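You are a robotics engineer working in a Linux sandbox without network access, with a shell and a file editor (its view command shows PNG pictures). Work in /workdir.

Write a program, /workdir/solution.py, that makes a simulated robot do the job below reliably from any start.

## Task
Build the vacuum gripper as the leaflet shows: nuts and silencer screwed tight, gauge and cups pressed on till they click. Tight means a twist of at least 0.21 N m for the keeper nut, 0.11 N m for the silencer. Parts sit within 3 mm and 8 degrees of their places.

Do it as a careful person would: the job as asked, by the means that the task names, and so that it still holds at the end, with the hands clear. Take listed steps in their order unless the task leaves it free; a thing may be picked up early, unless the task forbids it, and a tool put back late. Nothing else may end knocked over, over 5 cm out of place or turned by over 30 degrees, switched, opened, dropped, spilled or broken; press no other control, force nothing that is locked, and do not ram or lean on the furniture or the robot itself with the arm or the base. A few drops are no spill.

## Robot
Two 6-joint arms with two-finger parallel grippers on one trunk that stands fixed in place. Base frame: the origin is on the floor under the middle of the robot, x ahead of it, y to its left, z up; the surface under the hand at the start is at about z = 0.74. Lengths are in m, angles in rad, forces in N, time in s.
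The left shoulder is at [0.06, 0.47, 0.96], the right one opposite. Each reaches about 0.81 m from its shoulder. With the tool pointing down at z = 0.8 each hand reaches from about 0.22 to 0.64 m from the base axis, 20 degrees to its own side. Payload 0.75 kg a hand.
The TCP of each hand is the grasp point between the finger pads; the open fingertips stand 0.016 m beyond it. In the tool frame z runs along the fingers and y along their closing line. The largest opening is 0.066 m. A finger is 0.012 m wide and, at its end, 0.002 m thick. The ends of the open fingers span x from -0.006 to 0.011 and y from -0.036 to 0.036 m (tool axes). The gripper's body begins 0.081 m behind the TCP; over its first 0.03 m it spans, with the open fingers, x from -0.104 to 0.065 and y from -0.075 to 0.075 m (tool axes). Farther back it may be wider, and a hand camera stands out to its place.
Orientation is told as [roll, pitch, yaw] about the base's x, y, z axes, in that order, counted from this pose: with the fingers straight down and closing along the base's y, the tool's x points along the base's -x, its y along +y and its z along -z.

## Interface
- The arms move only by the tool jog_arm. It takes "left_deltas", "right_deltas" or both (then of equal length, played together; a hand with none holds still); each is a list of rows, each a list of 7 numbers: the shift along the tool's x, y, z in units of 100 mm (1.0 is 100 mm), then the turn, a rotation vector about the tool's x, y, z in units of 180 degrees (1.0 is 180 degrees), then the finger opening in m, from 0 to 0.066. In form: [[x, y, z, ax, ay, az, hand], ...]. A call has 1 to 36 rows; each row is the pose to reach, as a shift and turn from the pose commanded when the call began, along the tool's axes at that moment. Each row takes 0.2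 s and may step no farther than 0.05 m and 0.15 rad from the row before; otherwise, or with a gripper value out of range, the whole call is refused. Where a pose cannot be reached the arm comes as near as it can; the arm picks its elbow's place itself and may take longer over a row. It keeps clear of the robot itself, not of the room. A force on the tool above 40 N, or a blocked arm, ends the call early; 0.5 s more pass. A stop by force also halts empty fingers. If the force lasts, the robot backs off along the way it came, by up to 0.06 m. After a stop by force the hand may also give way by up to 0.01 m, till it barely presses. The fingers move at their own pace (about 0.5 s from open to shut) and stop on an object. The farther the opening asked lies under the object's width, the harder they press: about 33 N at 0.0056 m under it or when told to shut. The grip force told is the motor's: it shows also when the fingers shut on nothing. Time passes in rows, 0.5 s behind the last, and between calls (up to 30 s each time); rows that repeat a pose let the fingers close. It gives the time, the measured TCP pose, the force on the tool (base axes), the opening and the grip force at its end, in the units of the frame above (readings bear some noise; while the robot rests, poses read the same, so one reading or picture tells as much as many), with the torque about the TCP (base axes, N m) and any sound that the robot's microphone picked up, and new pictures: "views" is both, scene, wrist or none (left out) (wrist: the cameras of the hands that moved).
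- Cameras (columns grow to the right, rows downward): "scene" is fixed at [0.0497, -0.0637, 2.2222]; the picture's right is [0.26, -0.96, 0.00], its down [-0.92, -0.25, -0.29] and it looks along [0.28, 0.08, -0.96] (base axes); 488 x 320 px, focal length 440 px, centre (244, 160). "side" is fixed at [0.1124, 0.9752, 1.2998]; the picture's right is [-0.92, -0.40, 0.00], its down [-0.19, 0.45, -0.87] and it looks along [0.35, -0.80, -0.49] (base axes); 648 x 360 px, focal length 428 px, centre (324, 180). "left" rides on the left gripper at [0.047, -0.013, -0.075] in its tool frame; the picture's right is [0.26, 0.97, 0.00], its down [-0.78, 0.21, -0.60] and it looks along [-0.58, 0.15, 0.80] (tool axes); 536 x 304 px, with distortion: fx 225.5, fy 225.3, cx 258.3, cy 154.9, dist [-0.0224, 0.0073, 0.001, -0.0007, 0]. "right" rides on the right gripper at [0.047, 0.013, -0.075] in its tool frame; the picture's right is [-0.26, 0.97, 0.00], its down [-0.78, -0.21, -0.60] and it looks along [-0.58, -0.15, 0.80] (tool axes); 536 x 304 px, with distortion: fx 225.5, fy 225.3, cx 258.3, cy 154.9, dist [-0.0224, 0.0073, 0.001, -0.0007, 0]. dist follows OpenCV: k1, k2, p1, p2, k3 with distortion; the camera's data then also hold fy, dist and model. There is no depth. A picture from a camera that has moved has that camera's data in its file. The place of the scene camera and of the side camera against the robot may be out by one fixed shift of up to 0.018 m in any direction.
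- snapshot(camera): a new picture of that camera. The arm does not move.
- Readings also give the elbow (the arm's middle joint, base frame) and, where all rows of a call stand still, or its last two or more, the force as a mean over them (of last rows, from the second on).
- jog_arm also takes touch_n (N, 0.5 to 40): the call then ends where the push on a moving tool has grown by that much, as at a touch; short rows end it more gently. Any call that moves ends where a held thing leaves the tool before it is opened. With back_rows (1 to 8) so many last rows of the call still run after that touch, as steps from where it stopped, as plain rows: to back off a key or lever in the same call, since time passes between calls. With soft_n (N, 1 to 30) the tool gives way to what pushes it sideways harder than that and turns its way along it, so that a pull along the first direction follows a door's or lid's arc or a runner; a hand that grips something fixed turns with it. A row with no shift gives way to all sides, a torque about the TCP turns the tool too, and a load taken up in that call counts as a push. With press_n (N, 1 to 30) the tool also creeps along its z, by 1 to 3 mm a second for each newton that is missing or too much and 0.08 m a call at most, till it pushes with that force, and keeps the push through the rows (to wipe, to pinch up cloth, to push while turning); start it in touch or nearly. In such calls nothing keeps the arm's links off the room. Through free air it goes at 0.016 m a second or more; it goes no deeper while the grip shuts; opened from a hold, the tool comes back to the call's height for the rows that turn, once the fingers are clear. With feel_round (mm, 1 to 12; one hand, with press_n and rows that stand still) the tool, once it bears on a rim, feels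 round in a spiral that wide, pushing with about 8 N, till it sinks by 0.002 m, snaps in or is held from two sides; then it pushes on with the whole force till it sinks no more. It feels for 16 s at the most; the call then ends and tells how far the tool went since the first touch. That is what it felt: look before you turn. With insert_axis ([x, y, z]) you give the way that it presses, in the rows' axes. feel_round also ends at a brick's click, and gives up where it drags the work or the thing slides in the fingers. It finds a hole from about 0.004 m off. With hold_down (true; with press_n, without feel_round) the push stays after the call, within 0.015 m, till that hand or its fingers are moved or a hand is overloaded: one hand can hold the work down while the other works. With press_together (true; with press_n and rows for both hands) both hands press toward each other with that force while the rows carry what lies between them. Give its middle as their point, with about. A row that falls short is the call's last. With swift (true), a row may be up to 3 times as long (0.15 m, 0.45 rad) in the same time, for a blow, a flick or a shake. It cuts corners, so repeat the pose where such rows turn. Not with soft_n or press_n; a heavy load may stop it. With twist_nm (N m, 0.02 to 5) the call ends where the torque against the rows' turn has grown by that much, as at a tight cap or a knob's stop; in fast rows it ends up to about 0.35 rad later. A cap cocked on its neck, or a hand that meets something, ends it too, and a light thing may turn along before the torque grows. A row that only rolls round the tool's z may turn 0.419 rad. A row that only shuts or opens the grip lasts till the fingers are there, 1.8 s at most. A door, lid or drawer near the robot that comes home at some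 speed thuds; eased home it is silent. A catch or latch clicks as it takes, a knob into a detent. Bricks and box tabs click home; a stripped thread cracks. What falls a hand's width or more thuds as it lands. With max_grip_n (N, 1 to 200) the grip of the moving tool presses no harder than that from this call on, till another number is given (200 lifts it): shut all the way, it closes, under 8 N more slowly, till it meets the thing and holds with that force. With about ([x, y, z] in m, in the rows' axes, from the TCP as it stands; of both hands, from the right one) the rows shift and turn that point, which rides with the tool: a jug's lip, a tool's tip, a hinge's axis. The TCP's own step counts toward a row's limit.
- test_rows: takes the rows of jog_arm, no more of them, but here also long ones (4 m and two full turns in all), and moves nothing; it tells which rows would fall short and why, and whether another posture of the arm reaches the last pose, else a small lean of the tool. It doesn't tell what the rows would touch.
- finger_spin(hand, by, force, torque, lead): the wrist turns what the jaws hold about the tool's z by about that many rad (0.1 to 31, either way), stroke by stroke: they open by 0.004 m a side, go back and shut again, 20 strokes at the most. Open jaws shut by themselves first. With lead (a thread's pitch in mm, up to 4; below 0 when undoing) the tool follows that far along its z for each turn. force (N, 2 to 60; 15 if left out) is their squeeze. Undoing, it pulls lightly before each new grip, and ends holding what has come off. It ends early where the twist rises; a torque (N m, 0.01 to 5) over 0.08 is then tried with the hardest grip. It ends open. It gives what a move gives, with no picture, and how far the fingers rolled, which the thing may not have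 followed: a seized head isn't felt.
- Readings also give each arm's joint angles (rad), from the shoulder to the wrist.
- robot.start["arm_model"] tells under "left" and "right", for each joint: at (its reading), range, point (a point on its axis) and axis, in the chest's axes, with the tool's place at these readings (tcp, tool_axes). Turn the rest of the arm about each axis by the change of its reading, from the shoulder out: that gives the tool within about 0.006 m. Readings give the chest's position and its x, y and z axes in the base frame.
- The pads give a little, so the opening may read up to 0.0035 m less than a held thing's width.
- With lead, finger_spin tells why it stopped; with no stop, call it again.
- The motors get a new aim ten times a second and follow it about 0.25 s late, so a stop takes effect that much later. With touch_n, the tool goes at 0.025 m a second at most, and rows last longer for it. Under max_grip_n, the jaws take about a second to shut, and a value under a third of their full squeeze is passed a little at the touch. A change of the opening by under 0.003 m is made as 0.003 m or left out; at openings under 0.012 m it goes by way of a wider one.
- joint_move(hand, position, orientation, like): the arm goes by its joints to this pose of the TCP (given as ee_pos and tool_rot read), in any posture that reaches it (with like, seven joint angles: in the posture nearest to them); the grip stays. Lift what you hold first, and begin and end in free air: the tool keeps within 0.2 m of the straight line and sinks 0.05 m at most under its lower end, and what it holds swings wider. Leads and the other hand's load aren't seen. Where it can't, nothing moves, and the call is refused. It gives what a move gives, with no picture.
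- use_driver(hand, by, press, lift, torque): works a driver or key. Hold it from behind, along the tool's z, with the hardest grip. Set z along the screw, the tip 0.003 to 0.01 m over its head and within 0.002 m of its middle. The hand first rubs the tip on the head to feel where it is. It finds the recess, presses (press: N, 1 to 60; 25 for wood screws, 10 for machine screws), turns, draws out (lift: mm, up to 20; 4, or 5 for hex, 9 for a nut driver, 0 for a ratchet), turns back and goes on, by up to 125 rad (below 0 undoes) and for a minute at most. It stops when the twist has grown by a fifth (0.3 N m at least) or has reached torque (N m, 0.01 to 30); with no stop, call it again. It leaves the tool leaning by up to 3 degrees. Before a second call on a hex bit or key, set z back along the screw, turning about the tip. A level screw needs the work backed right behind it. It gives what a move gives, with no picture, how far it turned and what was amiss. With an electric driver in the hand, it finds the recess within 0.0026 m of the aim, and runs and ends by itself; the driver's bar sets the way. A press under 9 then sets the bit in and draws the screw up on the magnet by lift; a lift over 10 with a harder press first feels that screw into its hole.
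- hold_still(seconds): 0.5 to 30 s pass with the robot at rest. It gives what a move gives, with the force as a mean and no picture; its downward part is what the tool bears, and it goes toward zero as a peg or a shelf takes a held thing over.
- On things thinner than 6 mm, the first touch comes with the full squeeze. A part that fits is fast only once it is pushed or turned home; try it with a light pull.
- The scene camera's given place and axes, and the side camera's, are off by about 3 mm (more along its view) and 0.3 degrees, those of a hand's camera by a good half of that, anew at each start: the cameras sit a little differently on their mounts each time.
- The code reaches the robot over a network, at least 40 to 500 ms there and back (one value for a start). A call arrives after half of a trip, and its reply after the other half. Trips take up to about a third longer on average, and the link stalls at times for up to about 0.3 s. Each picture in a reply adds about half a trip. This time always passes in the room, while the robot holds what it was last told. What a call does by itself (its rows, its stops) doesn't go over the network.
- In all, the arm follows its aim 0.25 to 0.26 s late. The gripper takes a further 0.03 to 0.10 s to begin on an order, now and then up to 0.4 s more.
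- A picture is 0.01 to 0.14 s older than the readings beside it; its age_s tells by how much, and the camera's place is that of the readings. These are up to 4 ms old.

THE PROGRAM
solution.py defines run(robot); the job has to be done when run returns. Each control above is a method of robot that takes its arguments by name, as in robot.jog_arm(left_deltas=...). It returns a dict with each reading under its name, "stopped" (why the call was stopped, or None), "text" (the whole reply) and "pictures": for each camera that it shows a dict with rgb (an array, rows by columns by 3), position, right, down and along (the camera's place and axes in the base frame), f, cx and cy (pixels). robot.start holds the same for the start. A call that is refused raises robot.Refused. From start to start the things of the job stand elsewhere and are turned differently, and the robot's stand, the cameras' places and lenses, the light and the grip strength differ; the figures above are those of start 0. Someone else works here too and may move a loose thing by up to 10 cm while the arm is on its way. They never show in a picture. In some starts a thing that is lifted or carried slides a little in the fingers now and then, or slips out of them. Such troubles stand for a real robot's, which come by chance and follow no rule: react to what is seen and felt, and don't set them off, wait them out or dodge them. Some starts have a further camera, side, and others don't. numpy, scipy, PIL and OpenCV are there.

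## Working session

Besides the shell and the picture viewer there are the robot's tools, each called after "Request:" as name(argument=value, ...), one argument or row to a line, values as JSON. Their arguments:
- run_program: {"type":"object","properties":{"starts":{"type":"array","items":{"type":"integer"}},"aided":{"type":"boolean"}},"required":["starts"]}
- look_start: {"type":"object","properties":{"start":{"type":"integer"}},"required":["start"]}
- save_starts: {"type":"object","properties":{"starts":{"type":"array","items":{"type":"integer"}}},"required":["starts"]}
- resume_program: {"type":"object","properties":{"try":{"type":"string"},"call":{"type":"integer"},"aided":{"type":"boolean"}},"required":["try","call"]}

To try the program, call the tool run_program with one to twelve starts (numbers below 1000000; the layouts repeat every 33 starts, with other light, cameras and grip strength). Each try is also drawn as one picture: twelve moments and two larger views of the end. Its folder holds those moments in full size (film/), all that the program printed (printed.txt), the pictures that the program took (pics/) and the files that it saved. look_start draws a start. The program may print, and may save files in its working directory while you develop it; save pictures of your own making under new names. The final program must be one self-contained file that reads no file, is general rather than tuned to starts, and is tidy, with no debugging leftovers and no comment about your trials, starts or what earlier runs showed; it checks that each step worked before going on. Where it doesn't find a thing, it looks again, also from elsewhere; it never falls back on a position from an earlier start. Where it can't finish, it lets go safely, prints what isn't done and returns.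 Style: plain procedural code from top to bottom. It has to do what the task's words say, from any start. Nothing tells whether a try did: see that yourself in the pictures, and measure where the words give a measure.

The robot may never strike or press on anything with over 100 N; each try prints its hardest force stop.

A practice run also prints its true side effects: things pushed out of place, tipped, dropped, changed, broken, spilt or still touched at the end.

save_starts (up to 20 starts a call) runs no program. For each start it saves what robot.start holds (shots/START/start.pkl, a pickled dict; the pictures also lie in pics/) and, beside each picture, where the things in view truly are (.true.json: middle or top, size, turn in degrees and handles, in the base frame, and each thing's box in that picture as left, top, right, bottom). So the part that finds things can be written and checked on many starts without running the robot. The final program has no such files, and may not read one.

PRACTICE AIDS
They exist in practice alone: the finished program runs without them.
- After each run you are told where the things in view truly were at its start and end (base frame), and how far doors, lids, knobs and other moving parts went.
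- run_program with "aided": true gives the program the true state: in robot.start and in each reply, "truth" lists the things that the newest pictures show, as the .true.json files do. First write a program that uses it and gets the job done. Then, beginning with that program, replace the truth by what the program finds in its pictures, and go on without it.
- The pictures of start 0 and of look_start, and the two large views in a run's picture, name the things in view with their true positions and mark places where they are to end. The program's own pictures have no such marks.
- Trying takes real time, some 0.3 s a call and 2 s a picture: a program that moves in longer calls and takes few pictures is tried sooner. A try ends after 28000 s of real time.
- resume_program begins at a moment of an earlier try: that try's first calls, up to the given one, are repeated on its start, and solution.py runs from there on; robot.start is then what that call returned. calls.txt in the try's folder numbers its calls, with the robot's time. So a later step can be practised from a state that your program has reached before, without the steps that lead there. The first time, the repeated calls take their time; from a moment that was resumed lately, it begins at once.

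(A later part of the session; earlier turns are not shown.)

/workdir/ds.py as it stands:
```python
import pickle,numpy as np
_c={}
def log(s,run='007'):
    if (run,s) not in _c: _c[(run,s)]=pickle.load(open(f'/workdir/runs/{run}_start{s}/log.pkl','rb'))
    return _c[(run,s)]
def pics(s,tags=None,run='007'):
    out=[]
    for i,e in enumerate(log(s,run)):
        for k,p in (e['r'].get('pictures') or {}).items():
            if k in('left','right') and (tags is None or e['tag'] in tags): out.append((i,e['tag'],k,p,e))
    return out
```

```bash
cd /workdir && ls && wc -l src/*.py dev.py && cat src/a_base.py src/b_shapes.py
```

```text
__pycache__
build.py
bundle.py
cal1.py
cal2.py
cal3.py
cal4.py
cal5.py
cal6.py
core.py
dev.py
dev1.py
ds.py
geo.py
kin.py
mont.py
pics
plates.pkl
plot.py
runs
shots
solution.py
src
start0
up.py
v
vis.py
xlib.py
  172 src/a_base.py
   38 src/b_shapes.py
  208 src/c_edges.py
   91 src/d_motion.py
   77 src/e_calibrate.py
   52 dev.py
  638 total
import math

import cv2
import numpy as np
from scipy.spatial.transform import Rotation

UP = np.array([0.0, 0.0, 1.0])
DOWN = np.diag([-1.0, 1.0, -1.0])
JOINTS = [0, 1, 3, 4, 5, 6]
TABLE = 0.74
OPEN = 0.066

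world = {}


# ---------------------------------------------------------------- geometry

def unit(v):
    return v / (np.linalg.norm(v, axis=-1, keepdims=True) + 1e-12)


def turn(vector):
    return cv2.Rodrigues(np.asarray(vector, float))[0]


def turn_vector(R):
    return Rotation.from_matrix(R).as_rotvec()


def about_y(a):
    c, s = math.cos(a), math.sin(a)
    return np.array([[c, 0, s], [0, 1, 0], [-s, 0, c]])


def about_z(a):
    c, s = math.cos(a), math.sin(a)
    return np.array([[c, -s, 0], [s, c, 0], [0, 0, 1]])


def pose(p, R=np.eye(3)):
    T = np.eye(4)
    T[:3, :3], T[:3, 3] = R, p
    return T


def inverse(T):
    return pose(-T[:3, :3].T @ T[:3, 3], T[:3, :3].T)


def apply(T, points):
    return np.asarray(points) @ T[:3, :3].T + T[:3, 3]


def shifted(T, d):
    return pose(T[:3, 3] + d, T[:3, :3])


def nudged(T, d, centre):
    """T shifted by d[:3] and turned by d[3:] about centre."""
    R = turn(d[3:])
    return pose(R @ (T[:3, 3] - centre) + centre + d[:3], R @ T[:3, :3])


def between(A, B, s):
    R = A[:3, :3] @ turn(s * turn_vector(A[:3, :3].T @ B[:3, :3]))
    return pose(A[:3, 3] + s * (B[:3, 3] - A[:3, 3]), R)


def apart(A, B):
    return np.linalg.norm(A[:3, 3] - B[:3, 3]), np.linalg.norm(turn_vector(A[:3, :3].T @ B[:3, :3]))


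def wrap(a):
    return (a + math.pi) % (2 * math.pi) - math.pi


def hand_axes(heading, lean):
    """Fingers closing level and leaning by lean from straight down toward heading."""
    return about_z(heading) @ about_y(-lean) @ DOWN


# -------------------------------------------------------------- kinematics

def make_arm(name, start):
    model = start["arm_model"][name]
    points = np.array(model["point"]) + np.round(start["chest position"], 3)
    at = np.array(model["at"])[JOINTS]
    sign = float(np.sign(model["axis"][0][2]))
    upper = (about_z(sign * at[0]) @ about_y(at[1])).T @ (points[3] - points[1])
    arm = {
        "name": name, "sign": sign, "side": float(np.sign(points[1][1])), "shoulder": points[1], "upper": upper * [1, 0, 1],
        "fore": np.linalg.norm(points[5] - points[3]),
        "tool": np.linalg.norm(np.array(model["tcp"]) - model["point"][5]),
        "range": np.array(model["range"])[JOINTS],
        "q": at, "way": np.zeros(6), "grip": OPEN, "opening": OPEN, "held": None,
        "offsets": np.zeros(6), "slot": slice(4, 16) if name == "left" else slice(16, 28),
    }
    arm["command"] = at - lag(at, arm["way"])
    picture = start["pictures"][name]
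    arm["mount"] = arm["given mount"] = inverse(read_pose(arm, start)) @ camera_pose(picture)
    return arm


def read_pose(arm, reply):
    R = Rotation.from_euler("xyz", reply[arm["name"] + "_tool_rot"]).as_matrix() @ DOWN
    return pose(reply[arm["name"] + "_ee_pos"], R)


def camera_pose(picture):
    axes = np.array([picture["right"], picture["down"], picture["along"]], float).T
    return pose(picture["position"], Rotation.from_matrix(axes).as_matrix())


def chain(arm, q):
    """The tool's pose and each joint's axis and a point on it."""
    s = arm["sign"]
    R0 = about_z(s * q[0])
    elbow = arm["shoulder"] + R0 @ about_y(q[1]) @ arm["upper"]
    R2 = R0 @ about_y(q[1] + q[2])
    wrist = elbow + arm["fore"] * R2[:, 2]
    R4 = R2 @ about_z(s * q[3]) @ about_y(q[4])
    R = R4 @ about_z(s * q[5])
    axes = np.array([s * UP, R0[:, 1], R0[:, 1], s * R2[:, 2], R4[:, 1], s * R[:, 2]])
    points = np.array([arm["shoulder"], arm["shoulder"], elbow, wrist, wrist, wrist])
    return pose(wrist + arm["tool"] * R[:, 2], R), axes, points


def forward(arm, q):
    return chain(arm, q)[0]


def jacobian(arm, q, point=None):
    T, axes, points = chain(arm, q)
    return np.vstack([np.cross(axes, (T[:3, 3] if point is None else point) - points).T, axes.T])


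def solve(arm, T):
    """The joint angles (elbow up, wrist bent down) that give the tool's pose T, or None."""
    s = arm["sign"]
    x, y, z = T[:3, 3] - arm["tool"] * T[:3, 2] - arm["shoulder"]
    a, b = math.hypot(arm["upper"][0], arm["upper"][2]), arm["fore"]
    crank = math.atan2(arm["upper"][0], arm["upper"][2])
    c = (x * x + y * y + z * z - a * a - b * b) / (2 * a * b)
    if abs(c) > 1:
        return None
    bend = math.acos(c)
    waist = math.atan2(y, x)
    shoulder = math.atan2(math.hypot(x, y), z) - math.atan2(b * math.sin(bend), a + b * c) - crank
    W = (about_z(waist) @ about_y(shoulder + bend + crank)).T @ T[:3, :3]
    return np.array([s * waist, shoulder, bend + crank, s * math.atan2(W[1, 2], W[0, 2]),
                     math.acos(min(1.0, max(-1.0, W[2, 2]))), s * math.atan2(W[2, 1], -W[2, 0])])


def hand_pose(arm):
    """Where the tool truly is: the joints' readings with their offsets."""
    return forward(arm, arm["q"] + arm["offsets"])


def friction(q):
    return np.array([0.0026, 0.005 + 0.58 * sag(q)[1], 0.0075, 0.0025, 0.0045, 0.0035])


def sag(q):
    tip = math.sin(q[1] + q[2]) * math.cos(q[4]) + math.cos(q[1] + q[2]) * math.sin(q[4]) * math.cos(q[3])
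    return np.array([0, 0.02 * math.sin(q[1]) + 0.008 * math.cos(q[1]) + 0.01 * math.sin(q[1] + q[2]) + 0.002 * tip,
                     0.008 * math.sin(q[1] + q[2]), -0.007 * math.sin(q[1] + q[2]) * math.sin(q[4]) * math.sin(q[3]),
                     0.007 * (math.cos(q[1] + q[2]) * math.sin(q[4]) + math.sin(q[1] + q[2]) * math.cos(q[4]) * math.cos(q[3])), 0])


def lag(q, way):
    """How far each joint rests from its command after last moving the way given."""
    return sag(q) - 0.9 * way * friction(q)
# ------------------------------------------------- shapes of the parts, in mm

def turned_shape(profile, rings=(), walls=()):
    """A round body from its (height, radius) profile, with the circles and stretches of wall that show as edges."""
    z, r = np.array(profile, float).reshape(-1, 2).T / 1000
    heights = np.unique(np.concatenate([z, np.arange(z[0], z[-1], 0.001)])) if len(z) else z
    radii = np.maximum(np.interp(heights - 1e-7, z, r), np.interp(heights + 1e-7, z, r)) if len(z) else r
    return {"square": False, "slices": np.column_stack([heights, radii, radii]), "lines": [],
            "rings": [(h / 1000, radius / 1000, contrast) for h, radius, contrast in rings],
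            "walls": [(*np.divide(wall[:4], 1000), wall[4]) for wall in walls]}


def box_shape(half_x, half_y, low, high, contrast=None):
    """A box whose top outline shows as edges, unless contrast is None."""
    x, y, z = half_x / 1000, half_y / 1000, high / 1000
    heights = np.linspace(low, high, 6) / 1000
    lines = [((s * x, -y, z), (s * x, y, z), (s, 0, 0), contrast) for s in (-1, 1)]
    lines += [((-x, s * y, z), (x, s * y, z), (0, s, 0), contrast) for s in (-1, 1)]
    return {"square": True, "slices": np.array([(h, x, y) for h in heights]), "rings": [], "walls": [],
            "lines": [] if contrast is None else lines}


def at_mm(x, y, z=0.0):
    return pose(np.array([x, y, z]) / 1000)


BLADE = np.array([(8, 0, 18), (-3, 0, 18), (8, 3, 18), (-3, 3, 18), (23, 2, -40), (24, 20, -40),
                  (-18, 0, -40), (-25, 0, -75), (24, 2, -66), (24, 30, -60), (-25, 30, -75)]) / 1000
KNUCKLE = np.array([(x, y, z) for y in (4, 42) for x, z in ((25, -47), (31, -52), (34, -60), (31, -70), (0, -75), (10, -50))]) / 1000

PLATE_TOP = 0.787
PORT = turned_shape([], [(0, 7.9, 1)])
STUD = turned_shape([(0, 4), (19.5, 4), (19.5, 3), (21, 3)], [(0, 4, -1), (21, 3, 0)], [(0, 4, 19.5, 4, -1)])
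RING = turned_shape([(0, 12.5), (5.5, 12.5)], [(5.5, 12.5, -1), (5.5, 9.6, 1)])
NIPPLE = turned_shape([(0, 4.9), (12.5, 4.9)], [(12.5, 4.9, -1)])
PORTS = [(x, y) for x in (40, -40) for y in (70, -70)]
PLATE = ([(box_shape(61.8, 144.9, -30, 0, 0), np.eye(4)), (RING, at_mm(0, -118)), (NIPPLE, at_mm(0, 118))]
         + [(STUD, at_mm(x, 0)) for x in (40, -40)] + [(PORT, at_mm(x, y)) for x, y in PORTS])
```

```bash
cd /workdir && cat src/c_edges.py src/d_motion.py
```

```text
# ------------------------------------------------- fitting outlines to pictures

def make_view(picture):
    """A picture freed of distortion, with its pinhole matrix."""
    K = np.array([[picture["f"], 0, picture["cx"]], [0, picture.get("fy", picture["f"]), picture["cy"]], [0, 0, 1]])
    rgb = np.ascontiguousarray(picture["rgb"])
    if picture.get("dist") is not None:
        u, v = cv2.initUndistortRectifyMap(K, np.array(picture["dist"], float), None, K, rgb.shape[1::-1], cv2.CV_32F)
        rgb = cv2.remap(rgb, u, v, cv2.INTER_CUBIC, borderMode=cv2.BORDER_REPLICATE)
    free = np.zeros(rgb.shape[:2], np.uint8)
    free[4:-4, 4:-4] = 1
    return {"rgb": rgb.astype(np.float32), "K": K, "free": free, "T": camera_pose(picture)}


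def pixels(view, points):
    """Where points given in the camera's frame lie in its picture."""
    K = view["K"]
    return points[..., :2] / np.maximum(points[..., 2:], 0.004) * [K[0, 0], K[1, 1]] + K[:2, 2]


def sample(image, uv):
    uv = np.asarray(uv, np.float32)
    flat = uv.reshape(-1, uv.shape[-2], 2)
    values = cv2.remap(image, flat, None, cv2.INTER_LINEAR, borderMode=cv2.BORDER_REPLICATE)
    return values.reshape(uv.shape[:-1] + image.shape[2:])


def in_sight(view, points):
    h, w = view["free"].shape
    u, v = np.moveaxis(np.rint(pixels(view, points)), -1, 0)
    return (view["free"][v.clip(0, h - 1).astype(int), u.clip(0, w - 1).astype(int)] > 0) & (points[..., 2] > 0.03)


def mask_hull(view, points, margin):
    hull = cv2.convexHull(np.rint(pixels(view, points)).astype(np.int32))
    cv2.fillConvexPoly(view["free"], hull, 0)
    cv2.polylines(view["free"], [hull], True, 0, 2 * margin)


def behind(points, bodies):
    """Which of the points the bodies, (shape, pose) in the camera's frame, hide."""
    hidden = np.zeros(len(points), bool)
    for shape, T in bodies:
        if len(shape["slices"]) == 0:
            continue
        eye = inverse(T)[:3, 3]
        local = apply(inverse(T), points)
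        z, half_x, half_y = shape["slices"].T
        rise = (eye[2] - local[:, 2])[:, None]
        s = (z - local[:, 2:]) / np.where(abs(rise) < 1e-6, 1e-6, rise)
        x = abs(local[:, :1] + s * (eye[0] - local[:, :1]))
        y = abs(local[:, 1:2] + s * (eye[1] - local[:, 1:2]))
        inside = (x < half_x - 0.0004) & (y < half_y - 0.0004) if shape["square"] else np.hypot(x, y) < half_x - 0.0004
        hidden |= (inside & (s > 0) & (s < 1) & (abs(z - local[:, 2:]) > 0.0004)).any(1)
    return hidden


def shape_edges(shape, eye, step):
    """Rows of (point, direction, way out, contrast) along a shape's edges as seen from eye, in its own frame."""
    parts = [np.zeros((0, 10))]
    lines = list(shape["lines"])
    for z, r, contrast in shape["rings"]:
        a = np.linspace(0, 2 * math.pi, max(12, int(2 * math.pi * r / step)), endpoint=False)
        c, s, o = np.cos(a), np.sin(a), np.zeros(len(a))
        parts.append(np.column_stack([r * c, r * s, z + o, -s, c, o, c, s, o, contrast + o]))
    for z0, r0, z1, r1, contrast in shape["walls"]:
        reach = (r0 + (r1 - r0) / (z1 - z0) * (eye[2] - z0)) / (math.hypot(eye[0], eye[1]) + 1e-9)
        for side in (-1, 1) if abs(reach) < 0.9 else ():
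            out = about_z(math.atan2(eye[1], eye[0]) + side * math.acos(reach))[:, 0]
            lines.append((r0 * out + z0 * UP, r1 * out + z1 * UP, out, contrast))
    for a, b, out, contrast in lines:
        a, b = np.asarray(a, float), np.asarray(b, float)
        n = min(40, max(1, int(np.linalg.norm(b - a) / step)))
        points = a + np.outer((np.arange(n) + 0.5) / n, b - a)
        parts.append(np.column_stack([points, np.tile([*unit(b - a), *out, contrast], (n, 1))]))
    return np.vstack(parts)


def visible_edges(view, model, T, others=()):
    """The model's edge points in sight, with the edges' normals in the picture and their contrasts."""
    bodies = [(shape, T @ local) for shape, local in model]
    rows = []
    for shape, B in bodies:
        edges = shape_edges(shape, inverse(B)[:3, 3], 2.5 * max(B[2, 3], 0.07) / view["K"][0, 0])
        R = B[:3, :3]
        rows.append(np.column_stack([apply(B, edges[:, :3]), edges[:, 3:6] @ R.T, edges[:, 6:9] @ R.T, edges[:, 9]]))
    rows = np.vstack(rows)
    rows = rows[in_sight(view, rows[:, :3])]
    rows = rows[~behind(rows[:, :3], bodies + list(others))]
    points = rows[:, :3]
    uv = pixels(view, points)
    normals = unit((pixels(view, points + 1e-4 * rows[:, 3:6]) - uv)[:, ::-1] * [1, -1])
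    normals *= np.where(((pixels(view, points + 1e-4 * rows[:, 6:9]) - uv) * normals).sum(1) < 0, -1, 1)[:, None]
    return points, normals, rows[:, 9]


def edge_strength(slope, level, contrast):
    """From 0 to 1: how clearly a colour slope is an edge (contrast 1: brighter outside, -1: darker, 0: either)."""
    size = np.where(contrast == 0, np.sqrt((slope ** 2).mean(-1)), np.maximum(0, contrast * slope.mean(-1)))
    size = (size / (1.0 + 0.018 * level)) ** 2
    return size / (1 + size)


def edge_maps(view):
    """Edge strengths for 12 directions of the normal, first for either contrast and then for brighter outside."""
    if "maps" not in view:
        smooth = cv2.GaussianBlur(view["rgb"], (0, 0), 0.9)
        dx, dy = cv2.Sobel(smooth, -1, 1, 0, scale=0.125), cv2.Sobel(smooth, -1, 0, 1, scale=0.125)
        floor = (1.5 + 0.027 * smooth.mean(2)) ** 2 + (dx * dx + dy * dy).mean(2)
        xx, xy, yy = (dx * dx).mean(2) / floor, (dx * dy).mean(2) / floor, (dy * dy).mean(2) / floor
        either, signed = [], []
        for k in range(12):
            c, s = math.cos(k * math.pi / 6), math.sin(k * math.pi / 6)
            either.append((c * c * xx + 2 * c * s * xy + s * s * yy) ** 2 * view["free"] if k < 6 else either[k - 6])
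            signed.append(either[k] * (c * dx.mean(2) + s * dy.mean(2) > 0))
        view["maps"] = {0: np.array(either + signed, np.float32)}
    return view["maps"]


def blurred_maps(view, blur):
    maps = edge_maps(view)
    if blur not in maps:
        kernel = np.ones((blur + 1 | 1, blur + 1 | 1), np.uint8)
        maps[blur] = np.array([cv2.GaussianBlur(cv2.dilate(m, kernel), (0, 0), blur / 2) for m in maps[0]])
    return maps[blur]


def pixel_jacobian(view, points, centre, spread):
    """How each point moves in the picture with each column of spread, a shift and a turn about centre."""
    motion = spread[None, :3] + np.cross(spread[3:].T[None], (points - centre)[:, None]).transpose(0, 2, 1)
    scale = np.array([view["K"][0, 0], view["K"][1, 1]])[None, :, None] / points[:, 2, None, None]
    return scale * (motion[:, :2] - (points[:, :2] / points[:, 2:])[:, :, None] * motion[:, 2:])


def rough_fits(view, model, T, spread, others, count):
    """Up to count likely offsets of the model from T, in units of spread's columns, by drawing ever closer lots."""
    points, normals, contrast = visible_edges(view, model, T, others)
    if len(points) < 8:
        return []
    rng = np.random.default_rng(1)
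    pick = rng.permutation(len(points))[:160]
    points, normals, contrast = points[pick], normals[pick], contrast[pick]
    way = np.rint(np.arctan2(normals[:, 1], normals[:, 0]) * 6 / math.pi + 6 * (contrast < 0)).astype(int) % 12
    layer = way + 12 * (contrast != 0)
    J = pixel_jacobian(view, points, T[:3, 3], spread)
    across = np.einsum("ni,nik->nk", normals, J)
    stiffness = across.T @ across / len(points)
    h, w = view["free"].shape
    lots = rng.normal(size=(2500, spread.shape[1])) * 1.3
    for blur in (4, 2, 0):
        twists = lots @ spread.T
        turned = np.einsum("mij,nj->mni", Rotation.from_rotvec(twists[:, 3:]).as_matrix(), points - T[:3, 3])
        uv = np.rint(pixels(view, turned + T[:3, 3] + twists[:, None, :3]))
        seen = blurred_maps(view, blur)[layer, uv[..., 1].clip(0, h - 1).astype(int), uv[..., 0].clip(0, w - 1).astype(int)]
        order = np.argsort(0.004 * (lots ** 2).sum(1) - seen.mean(1))
        best = []
        for lot in lots[order[:400]]:
            if len(best) < (12 if blur else count) and all((lot - b) @ stiffness @ (lot - b) > 3 + blur for b in best):
                best.append(lot)
        root = np.linalg.cholesky(np.linalg.inv(stiffness * len(lot) / (0.8 * blur + 0.1) ** 2 + 2 * np.eye(len(lot))))
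        lots = np.repeat(best, 150, 0) + rng.normal(size=(150 * len(best), len(lot))) @ root.T
    return best


def nearest_edges(view, uv, normals, contrast, reach):
    """For each point the distance along its normal to the likeliest edge, and that edge's strength."""
    steps = np.arange(-reach - 2, reach + 2.01, 0.5)
    line = uv[:, None] + steps[None, :, None] * normals[:, None]
    along = (normals[:, ::-1] * [1, -1])[:, None]
    profile = sum(sample(view["rgb"], line + k * along) for k in (-1.0, 0.0, 1.0)) / 3
    slope = (2 * (profile[:, 3:-1] - profile[:, 1:-3]) + profile[:, 4:] - profile[:, :-4]) / 4
    steps = steps[2:-2]
    size = np.where(contrast[:, None] == 0, np.sqrt((slope ** 2).mean(2)), contrast[:, None] * slope.mean(2))
    strength = edge_strength(slope, profile[:, 2:-2].mean(2), contrast[:, None])
    peak = np.zeros(size.shape, bool)
    peak[:, 1:-1] = (size[:, 1:-1] >= size[:, :-2]) & (size[:, 1:-1] > size[:, 2:])
    k = np.argmax(peak * strength * np.exp(-0.5 * (steps / (0.7 * reach)) ** 2), 1).clip(1, len(steps) - 2)
    i = np.arange(len(uv))
    a, b, c = size[i, k - 1], size[i, k], size[i, k + 1]
    return steps[k] + 0.25 * ((a - c) / np.minimum(a - 2 * b + c, -1e-6)).clip(-1, 1), strength[i, k] * peak[i, k]


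def fine_fit(view, model, T, spread, others, lot):
    """The model's pose that best joins the picture's edges with the expectation T, with measures of the fit."""
    for reach, slack in ((4, 2.0), (3, 1.2), (2, 0.7), (2, 0.5), (2, 0.5)):
        B = nudged(T, spread @ lot, T[:3, 3])
        points, normals, contrast = visible_edges(view, model, B, others)
        if len(points) < 8:
            return None
        offset, strength = nearest_edges(view, pixels(view, points), normals, contrast, reach)
        full = np.einsum("ni,nik->nk", normals, pixel_jacobian(view, points, B[:3, 3], np.eye(6)))
        J, step = full @ spread, np.zeros(len(lot))
        for _ in range(3):
            miss = offset - J @ step
            weight = strength ** 2 / (1 + (miss / (1.5 * slack)) ** 2) ** 2 / (2 * slack) ** 2
            H = (J.T * weight) @ J + np.eye(len(lot))
            step = np.linalg.solve(H, J.T @ (weight * offset) - lot)
        lot = lot + step
    met = strength * np.exp(-0.5 * (miss / 0.7) ** 2)
    return {"T": nudged(T, spread @ lot, T[:3, 3]), "match": met.mean(), "count": met.sum(), "surprise": lot @ lot,
            "information": (full.T * weight) @ full, "covariance": spread @ np.linalg.solve(H, spread.T)}


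def fit(view, model, T, spread, others=(), tries=3):
    """The best fit of the model near its expected pose T in the camera's frame, or None."""
    lots = [np.zeros(spread.shape[1])] + (rough_fits(view, model, T, spread, others, tries) if tries else [])
    fits = [f for f in (fine_fit(view, model, T, spread, others, lot) for lot in lots) if f]
    return max(fits, key=lambda f: f["count"] * f["match"] ** 0.5 - 0.3 * f["surprise"], default=None)
# ------------------------------------------------------------------- moving

def note_reply(reply):
    for arm in world["arms"]:
        arm["q"] = np.array(reply[arm["name"] + "_joint angles"])[JOINTS]
        arm["opening"] = reply[arm["name"] + "_opening"]
    world["reply"] = reply
    return reply


def send(arm, commands, **options):
    """Commands the joints through these angles, one row each or more where a step is too long."""
    poses, last = [], arm["command"]
    for command in commands:
        shift, angle = apart(forward(arm, last), forward(arm, command))
        n = int(max(shift / 0.042, angle / 0.13)) + 1
        poses += [last + (command - last) * (k + 1) / n for k in range(n)]
        last = command
    for first in range(0, len(poses), 36):
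        origin = inverse(forward(arm, arm["command"]))
        steps = [origin @ forward(arm, q) for q in poses[first:first + 36]]
        rows = [[*map(float, 10 * D[:3, 3]), *map(float, turn_vector(D[:3, :3]) / math.pi), arm["grip"]] for D in steps]
        reply = note_reply(world["robot"].jog_arm(**{arm["name"] + "_deltas": rows}, **options))
        arm["command"] = poses[first:first + 36][-1]
        if reply["stopped"]:
            anchor(arm)
            break
    return reply


def anchor(arm):
    """Sets the command held for the arm by its readings; the hand must be free."""
    arm["command"] = arm["q"] - lag(arm["q"], arm["way"])


def follow(arm, path, free=True, rest=0, **options):
    """Takes the true joint angles along the path, leading each joint by its friction."""
    commands, mark = [], arm["q"] if free else arm["command"] + lag(arm["q"], arm["way"])
    for q in np.array(path) - arm["offsets"]:
        moving = abs(q - mark) > 0.0012
        arm["way"] = np.where(moving, np.sign(q - mark), arm["way"])
        mark = np.where(moving, q, mark)
        commands.append(mark - lag(q, arm["way"]))
    reply = send(arm, commands + commands[-1:] * rest, **options)
    if free:
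        anchor(arm)
    return reply


def paced(arm, corners, speed):
    """Rows along a line of joint angles at speed (m/s), easing in and out."""
    fine = np.vstack([np.linspace(a, b, 12)[1:] for a, b in zip(corners, corners[1:])])
    fine = np.vstack([corners[0], fine])
    poses = [forward(arm, q) for q in fine]
    steps = [max(d / (0.2 * speed), a / min(0.12, 0.8 * speed)) for d, a in map(apart, poses, poses[1:])]
    along = np.concatenate([[0], np.cumsum(steps) + 1e-9 * np.arange(1, len(fine))])
    n = math.ceil(along[-1] + 1)
    pace = np.minimum(np.minimum(np.arange(n) + 1, n - np.arange(n) - 0.4) / 2, 1)
    marks = np.cumsum(pace) / pace.sum() * along[-1]
    return np.column_stack([np.interp(marks, along, column) for column in fine.T])


def move(arm, corners, speed=0.18, **options):
    return follow(arm, paced(arm, [arm["q"] + arm["offsets"], *corners], speed), **options)


def steer(arm, q, T, tip):
    """Joint angles near q that bring the point tip of the tool to its place under T.

    The elbow sticks the most, so it is spared at the price of a little tilt."""
    goal, first = apply(T, tip), q
    weights = np.array([1000.0] * 3 + [35.0] * 3)
    holds = np.diag([1.0, 1.0, 300.0, 1.0, 1.0, 1.0])
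    for _ in range(3):
        now = forward(arm, q)
        miss = np.concatenate([goal - apply(now, tip), turn_vector(T[:3, :3] @ now[:3, :3].T)])
        A = np.vstack([weights[:, None] * jacobian(arm, q, apply(now, tip)), holds])
        q = q + np.linalg.lstsq(A, np.concatenate([weights * miss, holds @ (first - q)]), rcond=None)[0]
    return q


def glide(arm, T, tip=np.zeros(3), speed=0.04, **options):
    """A short straight move of the tool to T, exact for its point tip."""
    q, start = arm["q"] + arm["offsets"], hand_pose(arm)
    n = int(apart(start, T)[0] / (0.2 * speed)) + 1
    return follow(arm, [steer(arm, q, between(start, T, (k + 1) / n), tip) for k in range(n)], **options)


def set_grip(arm, opening, rows=3, **options):
    arm["grip"] = float(np.clip(opening, 0, OPEN))
    return send(arm, [arm["command"]] * rows, **options)
```

```bash
cd /workdir && cat src/e_calibrate.py dev.py vis.py cal5.py
```

```text
# ------------------------------- the hands' cameras, and the arms' true places

ARM_DOUBT = np.array([0.02, 0.01, 0.015, 0.055, 0.022, 0.02] + [0.0017] * 3 + [0.0035] * 3)
DOUBT = np.concatenate([[0.012, 0.012, 0.001, 0.005], ARM_DOUBT, ARM_DOUBT])


def spread_about(centre, pivot, shift, angle):
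    """Six ways in which a body at centre may be off: by shifts, and by turns about pivot."""
    spread = np.diag([shift] * 3 + [angle] * 3).astype(float)
    spread[:3, 3:] = np.cross(np.eye(3) * angle, centre - pivot).T
    return spread


def square_root(covariance):
    values, vectors = np.linalg.eigh(covariance)
    return vectors * np.sqrt(np.maximum(values, 1e-14))


def look(arm):
    """A picture of the hand's camera with the fingers masked, and the camera's true pose."""
    view = make_view(world["robot"].snapshot(camera=arm["name"])["pictures"][arm["name"]])
    for side in (-1, 1):
        for points in (BLADE, KNUCKLE):
            mask_hull(view, apply(inverse(arm["mount"]), (points + [0, arm["opening"] / 2, 0]) * [1, side, 1]), 4)
    view.update(T=hand_pose(arm) @ arm["mount"], q=arm["q"].copy(), arm=arm)
    return view


def expectation(arm, q, body):
    """A body's pose in the hand's camera, and how it moves with the arm's twelve errors."""
    tool, axes, points = chain(arm, q + arm["offsets"])
    camera = tool @ arm["mount"]
    back, centre = camera[:3, :3].T, body[:3, 3]
    shifts = np.vstack([np.cross(axes, centre - points), tool[:3, :3].T, np.cross(tool[:3, :3].T, centre - camera[:3, 3])])
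    turns = np.vstack([axes, np.zeros((3, 3)), tool[:3, :3].T])
    J = np.zeros((6, len(DOUBT)))
    J[:, arm["slot"]] = -np.vstack([back @ shifts.T, back @ turns.T])
    return inverse(camera) @ body, J, back


def plate_expectation(arm, q):
    T, J, back = expectation(arm, q, world["plate"])
    J[:3, :3], J[3:, 3] = back, back[:, 2]
    return T, J, spread_about(T[:3, 3], np.zeros(3), 0.0004, 0.0016)


def calibrate():
    """Solves for the plate's place, the joints' offsets and the cameras' mounts from all sightings of the plate."""
    for _ in range(3):
        H, g = np.diag(DOUBT ** -2.0), -world["errors"] / DOUBT ** 2
        for arm, q, found in world["sightings"]:
            T, J, noise = plate_expectation(arm, q)
            miss = np.concatenate([found["T"][:3, 3] - T[:3, 3], turn_vector(found["T"][:3, :3] @ T[:3, :3].T)])
            W = found["information"] @ np.linalg.inv(np.eye(6) + noise @ noise.T @ found["information"])
            if found.setdefault("rounds", 0) > 1:
                W = W / (1 + miss @ W @ miss / 20)
            found["rounds"] += 1
            H, g = H + J.T @ W @ J, g + J.T @ W @ miss
        world["errors"] = errors = world["errors"] + np.linalg.solve(H, g)
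        world["plate"] = pose(world["plate guess"] + errors[:3], about_z(errors[3]))
        for arm in world["arms"]:
            own = errors[arm["slot"]]
            arm["offsets"], arm["mount"] = own[:6], nudged(arm["given mount"], own[6:], arm["given mount"][:3, 3])
    world["doubt"] = np.linalg.inv(H)


def sight_plate(view, others=(), tries=2):
    """Fits the plate with what is built on it to a hand's picture, and learns from it; None where it is not seen."""
    arm = view["arm"]
    T, J, noise = plate_expectation(arm, view["q"])
    found = fit(view, world["built"], T, square_root(2 * J @ world["doubt"] @ J.T + 2 * noise @ noise.T), others, tries)
    if not found or found["match"] < 0.5 or found["count"] < 30 or found["surprise"] > 25:
        return None
    world["sightings"].append((arm, view["q"], found))
    calibrate()
    view["T"] = world["plate"] @ inverse(found["T"])
    return found
"""development helpers: logging robot, setup"""
from core import *
import core,pickle,time
class Logged:
    def __init__(s,robot): s.r=robot;s.start=robot.start;s.Refused=robot.Refused;s.f=open('log.pkl','wb');s.n=0;s.tag='';s.put('start',{},robot.start)
    def put(s,name,kw,r):
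        st={a['name']:{k:np.copy(a[k]) for k in('command','way','offsets','mount')} for a in world.get('arms',[])}
        pickle.dump(dict(n=s.n,call=name,kw=kw,r=r,tag=s.tag,arms=st,plate=world.get('plate')),s.f);s.f.flush();s.n+=1
    def __getattr__(s,name):
        def call(**kw):
            r=getattr(s.r,name)(**kw);s.put(name,kw,r);return r
        return call
def load(run,s):
    out=[]
    with open(f'/workdir/runs/{run}_start{s}/log.pkl','rb') as f:
        while True:
            try: out.append(pickle.load(f))
            except Exception: return out
PARK=np.array([-1.2,-0.45,2.0,0,1.59,0.0])
def setup(robot,guess):
    R=Logged(robot);world.update(robot=R,arms=[make_arm(h,robot.start) for h in('left','right')],sightings=[],errors=np.zeros(28),doubt=np.diag(DOUBT**2),built=list(PLATE))
    world['plate guess']=np.array([*guess,PLATE_TOP]);world['plate']=pose(world['plate guess'])
    return R,*world['arms']
def okq(a,T,q4=0.35):
    q=solve(a,T)
    return q if q is not None and q[2]>0.6 and q[4]>q4 and abs(q[3])<1.5 and abs(q[5])<2.6 and q[2]<2.9 else None
def head(a,p): return math.atan2(*(p-a['shoulder'])[1::-1])
def aim(a,p,lean0=0.0,dh=0.0):
    for lean in np.arange(lean0,0.9,0.05):
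        T=pose(p,hand_axes(head(a,p)+dh,lean))
        if okq(a,T) is not None and okq(a,shifted(T,UP*0.05),0.3) is not None: return T
def goto(a,T,high=0.93,**kw):
    cur=hand_pose(a);c=[]
    for U in(cur,T):
        for z in(high,high-0.02,high-0.04):
            q=okq(a,shifted(U,UP*max(0,z-U[2,3])),0.15)
            if q is not None: c.append(q);break
    return move(a,c+[solve(a,T)],**kw)
def park(a):
    q=okq(a,shifted(hand_pose(a),UP*max(0,0.95-hand_pose(a)[2,3])),0.1)
    move(a,([q] if q is not None else [])+[PARK],speed=0.2)
def learn(a):
    c=world['plate'][:3,3];s=a['side']
    for d,h,lean,dh in [((-0.02,0.03*s),0.19,0.0,0),((0.0,0.08*s),0.09,0.1,0.9*s),((0,-0.03*s),0.09,0.3,-0.3*s),((-0.01,0.09*s),0.07,-0.1,-0.7*s)]:
        p=c+[*d,h]
        for back in np.arange(0,0.2,0.02):
            pp=p+back*unit((a['shoulder']-p)*[1,1,0]);T=aim(a,pp,lean,dh)
            if T is not None and T[2,2]<-0.9: break
        goto(a,T,0.88);f=sight_plate(look(a),tries=6)
        print(a['name'],f and (round(f['match'],2),round(f['count']),round(f['surprise'],1)),(a['offsets']*1000).round(),(world['plate'][:3,3]*1000).round(1))
GUESS={330:(0.486,0.1),351:(0.48,0.0),282:(0.387,0.0)}
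def guess_of(robot): return GUESS[min(GUESS,key=lambda k:abs(k-1000*robot.start['left_ee_pos'][0]))]
from core import *
import core
def draw(view,items,scale=2,others=(),crop=None,gamma=0.7,mask=True):
    im=(255*(view['rgb'].clip(0,255)/255)**gamma).astype(np.uint8)[...,::-1]
    im=cv2.resize(im,None,fx=scale,fy=scale,interpolation=cv2.INTER_CUBIC)
    if mask:
        c,_=cv2.findContours(cv2.resize(view['free'],None,fx=scale,fy=scale,interpolation=cv2.INTER_NEAREST),cv2.RETR_LIST,cv2.CHAIN_APPROX_SIMPLE)
        cv2.drawContours(im,c,-1,(200,0,200),1)
    for model,T,col in items:
        P,n,c=visible_edges(view,model,T,others)
        for u,v in (pixels(view,P)+0.5)*scale-0.5:
            cv2.circle(im,(int(round(u*16)),int(round(v*16))),int(16*(0.6 if scale<3 else 1)),col,-1,cv2.LINE_AA,4)
    if crop is not None:
        u,v,h=crop;pad=int(h*scale)+2;im=cv2.copyMakeBorder(im,pad,pad,pad,pad,0);u=int(np.clip(u,0,535)*scale)+pad;v=int(np.clip(v,0,303)*scale)+pad;h=int(h*scale);im=im[v-h:v+h,u-h:u+h]
    return im
from dev import *
import ds,vis,mont,geo
from bundle import *
def shapes(kind,d):
    g=lambda *k:[d[x] for x in k]
    if kind=='filter':
        return turned_shape([(0,d['r']),(30,d['r'])],[(0,d['r0'],0),(d['h'],d['r1'],0)],[(1,d['r'],29,d['r'],0)])
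    if kind=='cartridge':
        return turned_shape([(0,d['r']),(32,d['r'])],[(0,d['r0'],0),(d['h'],d['r1'],0)],[(1,d['r'],30,d['r'],0)])
    if kind=='stem':
        return turned_shape([(0,15),(d['fh'],15),(d['fh'],d['r']),(d['h'],d['r']),(d['h'],d['pr']),(50,d['pr'])],[(d['fh'],d['fr'],0),(d['h'],d['r1'],0),(d['ph'],d['pr1'],0)],[(d['fh']+1,d['r'],d['h']-1,d['r'],0),(42,d['pr'],49,d['pr'],0)])
    if kind=='cup':
        return turned_shape([(0,d['sr']),(12,d['sr']),(d['bh'],d['br']),(28,14),(36,24)],[(d['h'],d['r'],0),(d['bh'],d['br'],0),(d['hh'],d['hr'],0)],[(1,d['sr'],11,d['sr'],0)])
    if kind=='nut':
        return turned_shape([(0,8),(d['bh'],8),(d['bh'],d['r']),(21,d['r'])],[(d['h'],d['r'],0),(d['bh'],d['r'],0),(d['h'],d['hr'],0)],[(d['bh']+1,d['r'],20,d['r'],0)])
    if kind=='gauge':
        return turned_shape([(0,9),(d['bh'],9),(d['bh'],d['r']),(d['h'],d['r'])],[(d['h'],d['dr'],-1),(d['bh'],d['r'],0)],[(d['bh']+1,d['r'],d['h']-2,d['r'],0)])
    if kind=='silencer':
        return turned_shape([(0,d['r']),(20,d['r']),(20,d['r2']),(d['h'],d['r2'])],[(d['h'],d['r1'],-1),(0,d['r'],0)],[(1,d['r'],18,d['r'],0),(22,d['r2'],d['h']-2,d['r2'],0)])
def model(kind,d):
    if kind=='bar': return [(box_shape(d['hx'],d['hy'],0,d['h'],0),np.eye(4)),(turned_shape([],[(d['h'],d['cr'],0)]),np.eye(4))]+[(turned_shape([],[(d['h'],d['er'],0)]),at_mm(0,y*d['ey'])) for y in(-1,1)]
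    return [(shapes(kind,d),np.eye(4))]
D=dict(filter=dict(r=7,r0=7,r1=6.7,h=30),cartridge=dict(r=9,r0=9,r1=8.5,h=31),stem=dict(fh=3,fr=15,r=11,h=38,r1=10.5,pr=4.5,ph=50,pr1=4),cup=dict(sr=9,bh=22,br=22,h=36,r=24,hh=32,hr=3.5),
       nut=dict(bh=7,r=14.5,h=21,hr=4),bar=dict(hx=18,hy=90,h=10,cr=5,er=12,ey=70),gauge=dict(bh=14,r=20,h=30,dr=18),silencer=dict(r=17,r2=16,r1=15,h=42))
NAMES={'bronze filter':'filter','cup stem':'stem','keeper bar':'bar','ejector cartridge':'cartridge','bellows cup':'cup','keeper nut':'nut'}
class Fake:
    def snapshot(s,camera): return s.r
def replay(s):
    L=ds.log(s);F=Fake();world.update(robot=F,arms=[make_arm(h,L[0]['r']) for h in('left','right')],sightings=[],errors=np.zeros(28),doubt=np.diag(DOUBT**2),built=list(PLATE))
    world['plate guess']=np.array([*{0:(0.486,0.1),4:(0.48,0.0),12:(0.387,0.0)}[s],PLATE_TOP]);world['plate']=pose(world['plate guess'])
    A={a['name']:a for a in world['arms']}
    for o in pickle.load(open('/tmp/fits.pkl','rb')):
        if o['s']==s: world['sightings'].append((A[o['k']],np.array(L[o['i']]['r'][o['k']+'_joint angles'])[JOINTS],o['f']))
    calibrate();calibrate();print(s,world['plate'][:3,3],[(a['offsets']*1000).round() for a in A.values()])
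    V=[]
    for i,t,k,p,e in ds.pics(s):
        F.r=e['r'];note_reply(e['r']);V.append(look(A[k]))
    return V
EXTRA={0:[('gauge',0.607,0.19),('silencer',0.345,0.187)],4:[('gauge',0.375,0.425),('silencer',0.625,0.362)],12:[]}
if __name__=='__main__':
    obs={k:[] for k in D}
    for s in(0,4,12):
        V=replay(s);things=[(NAMES[t['name']],*t['centre'][:2],math.radians(t['yaw']-90)) for t in geo.truth(s) if t['foot_top_z'][0]<0.7415]+[(*e,0) for e in EXTRA[s]]
        for v in V:
            for kind,x,y,yaw in things:
                T=inverse(v['T'])@pose([x,y,TABLE],about_z(yaw));top=apply(T,[[0,0,0],[0,0,0.035]])
                if T[2,3]>0.21 or not in_sight(v,top).all(): continue
                back=v['T'][:3,:3].T;S=np.zeros((6,6));S[:3,:3]=back*([0.01,0.01,0.001] if kind in('gauge','silencer') else [0.003,0.003,0.001]);S[3:,3:]=back*[0.003,0.003,0.02 if kind=='bar' else 1e-6]
                plate=[(sh,inverse(v['T'])@world['plate']@l) for sh,l in PLATE[:1]]
                f=fit(v,model(kind,D[kind]),T,S,plate,3)
                if f and f['match']>0.3 and f['count']>15:
                    W=v['T']@f['T'];obs[kind].append(dict(view=v,T=f['T'],S=S,lot=np.zeros(6),others=plate,s=s,d=(W[:2,3]-[x,y])*1000))
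            v.pop('maps',None)
    ims=[];labs=[]
    for kind in D:
        O=obs[kind];print(kind,len(O),np.round(np.median([o['d'] for o in O],0),1),np.round(np.std([o['d'] for o in O],0),1))
        D[kind]=d=adjust(O,lambda d:model(kind,d),D[kind],list(D[kind]),5,1.5)
        for o in sorted(O,key=lambda o:o['T'][2,3])[:3]:
            c=apply(o['f']['T'],[0,0,0.018]);h=int((0.07 if kind=='bar' else 0.034)*225/c[2]);im=vis.draw(o['view'],[(model(kind,d),o['f']['T'],(0,255,255))],4,crop=(*pixels(o['view'],c),h),mask=False)
            ims.append(cv2.resize(im,(300,300),interpolation=cv2.INTER_AREA));labs.append('%s %.2f'%(kind,o['f']['match']))
    mont.mont(ims,'v/a.png',6,1,labs)
```

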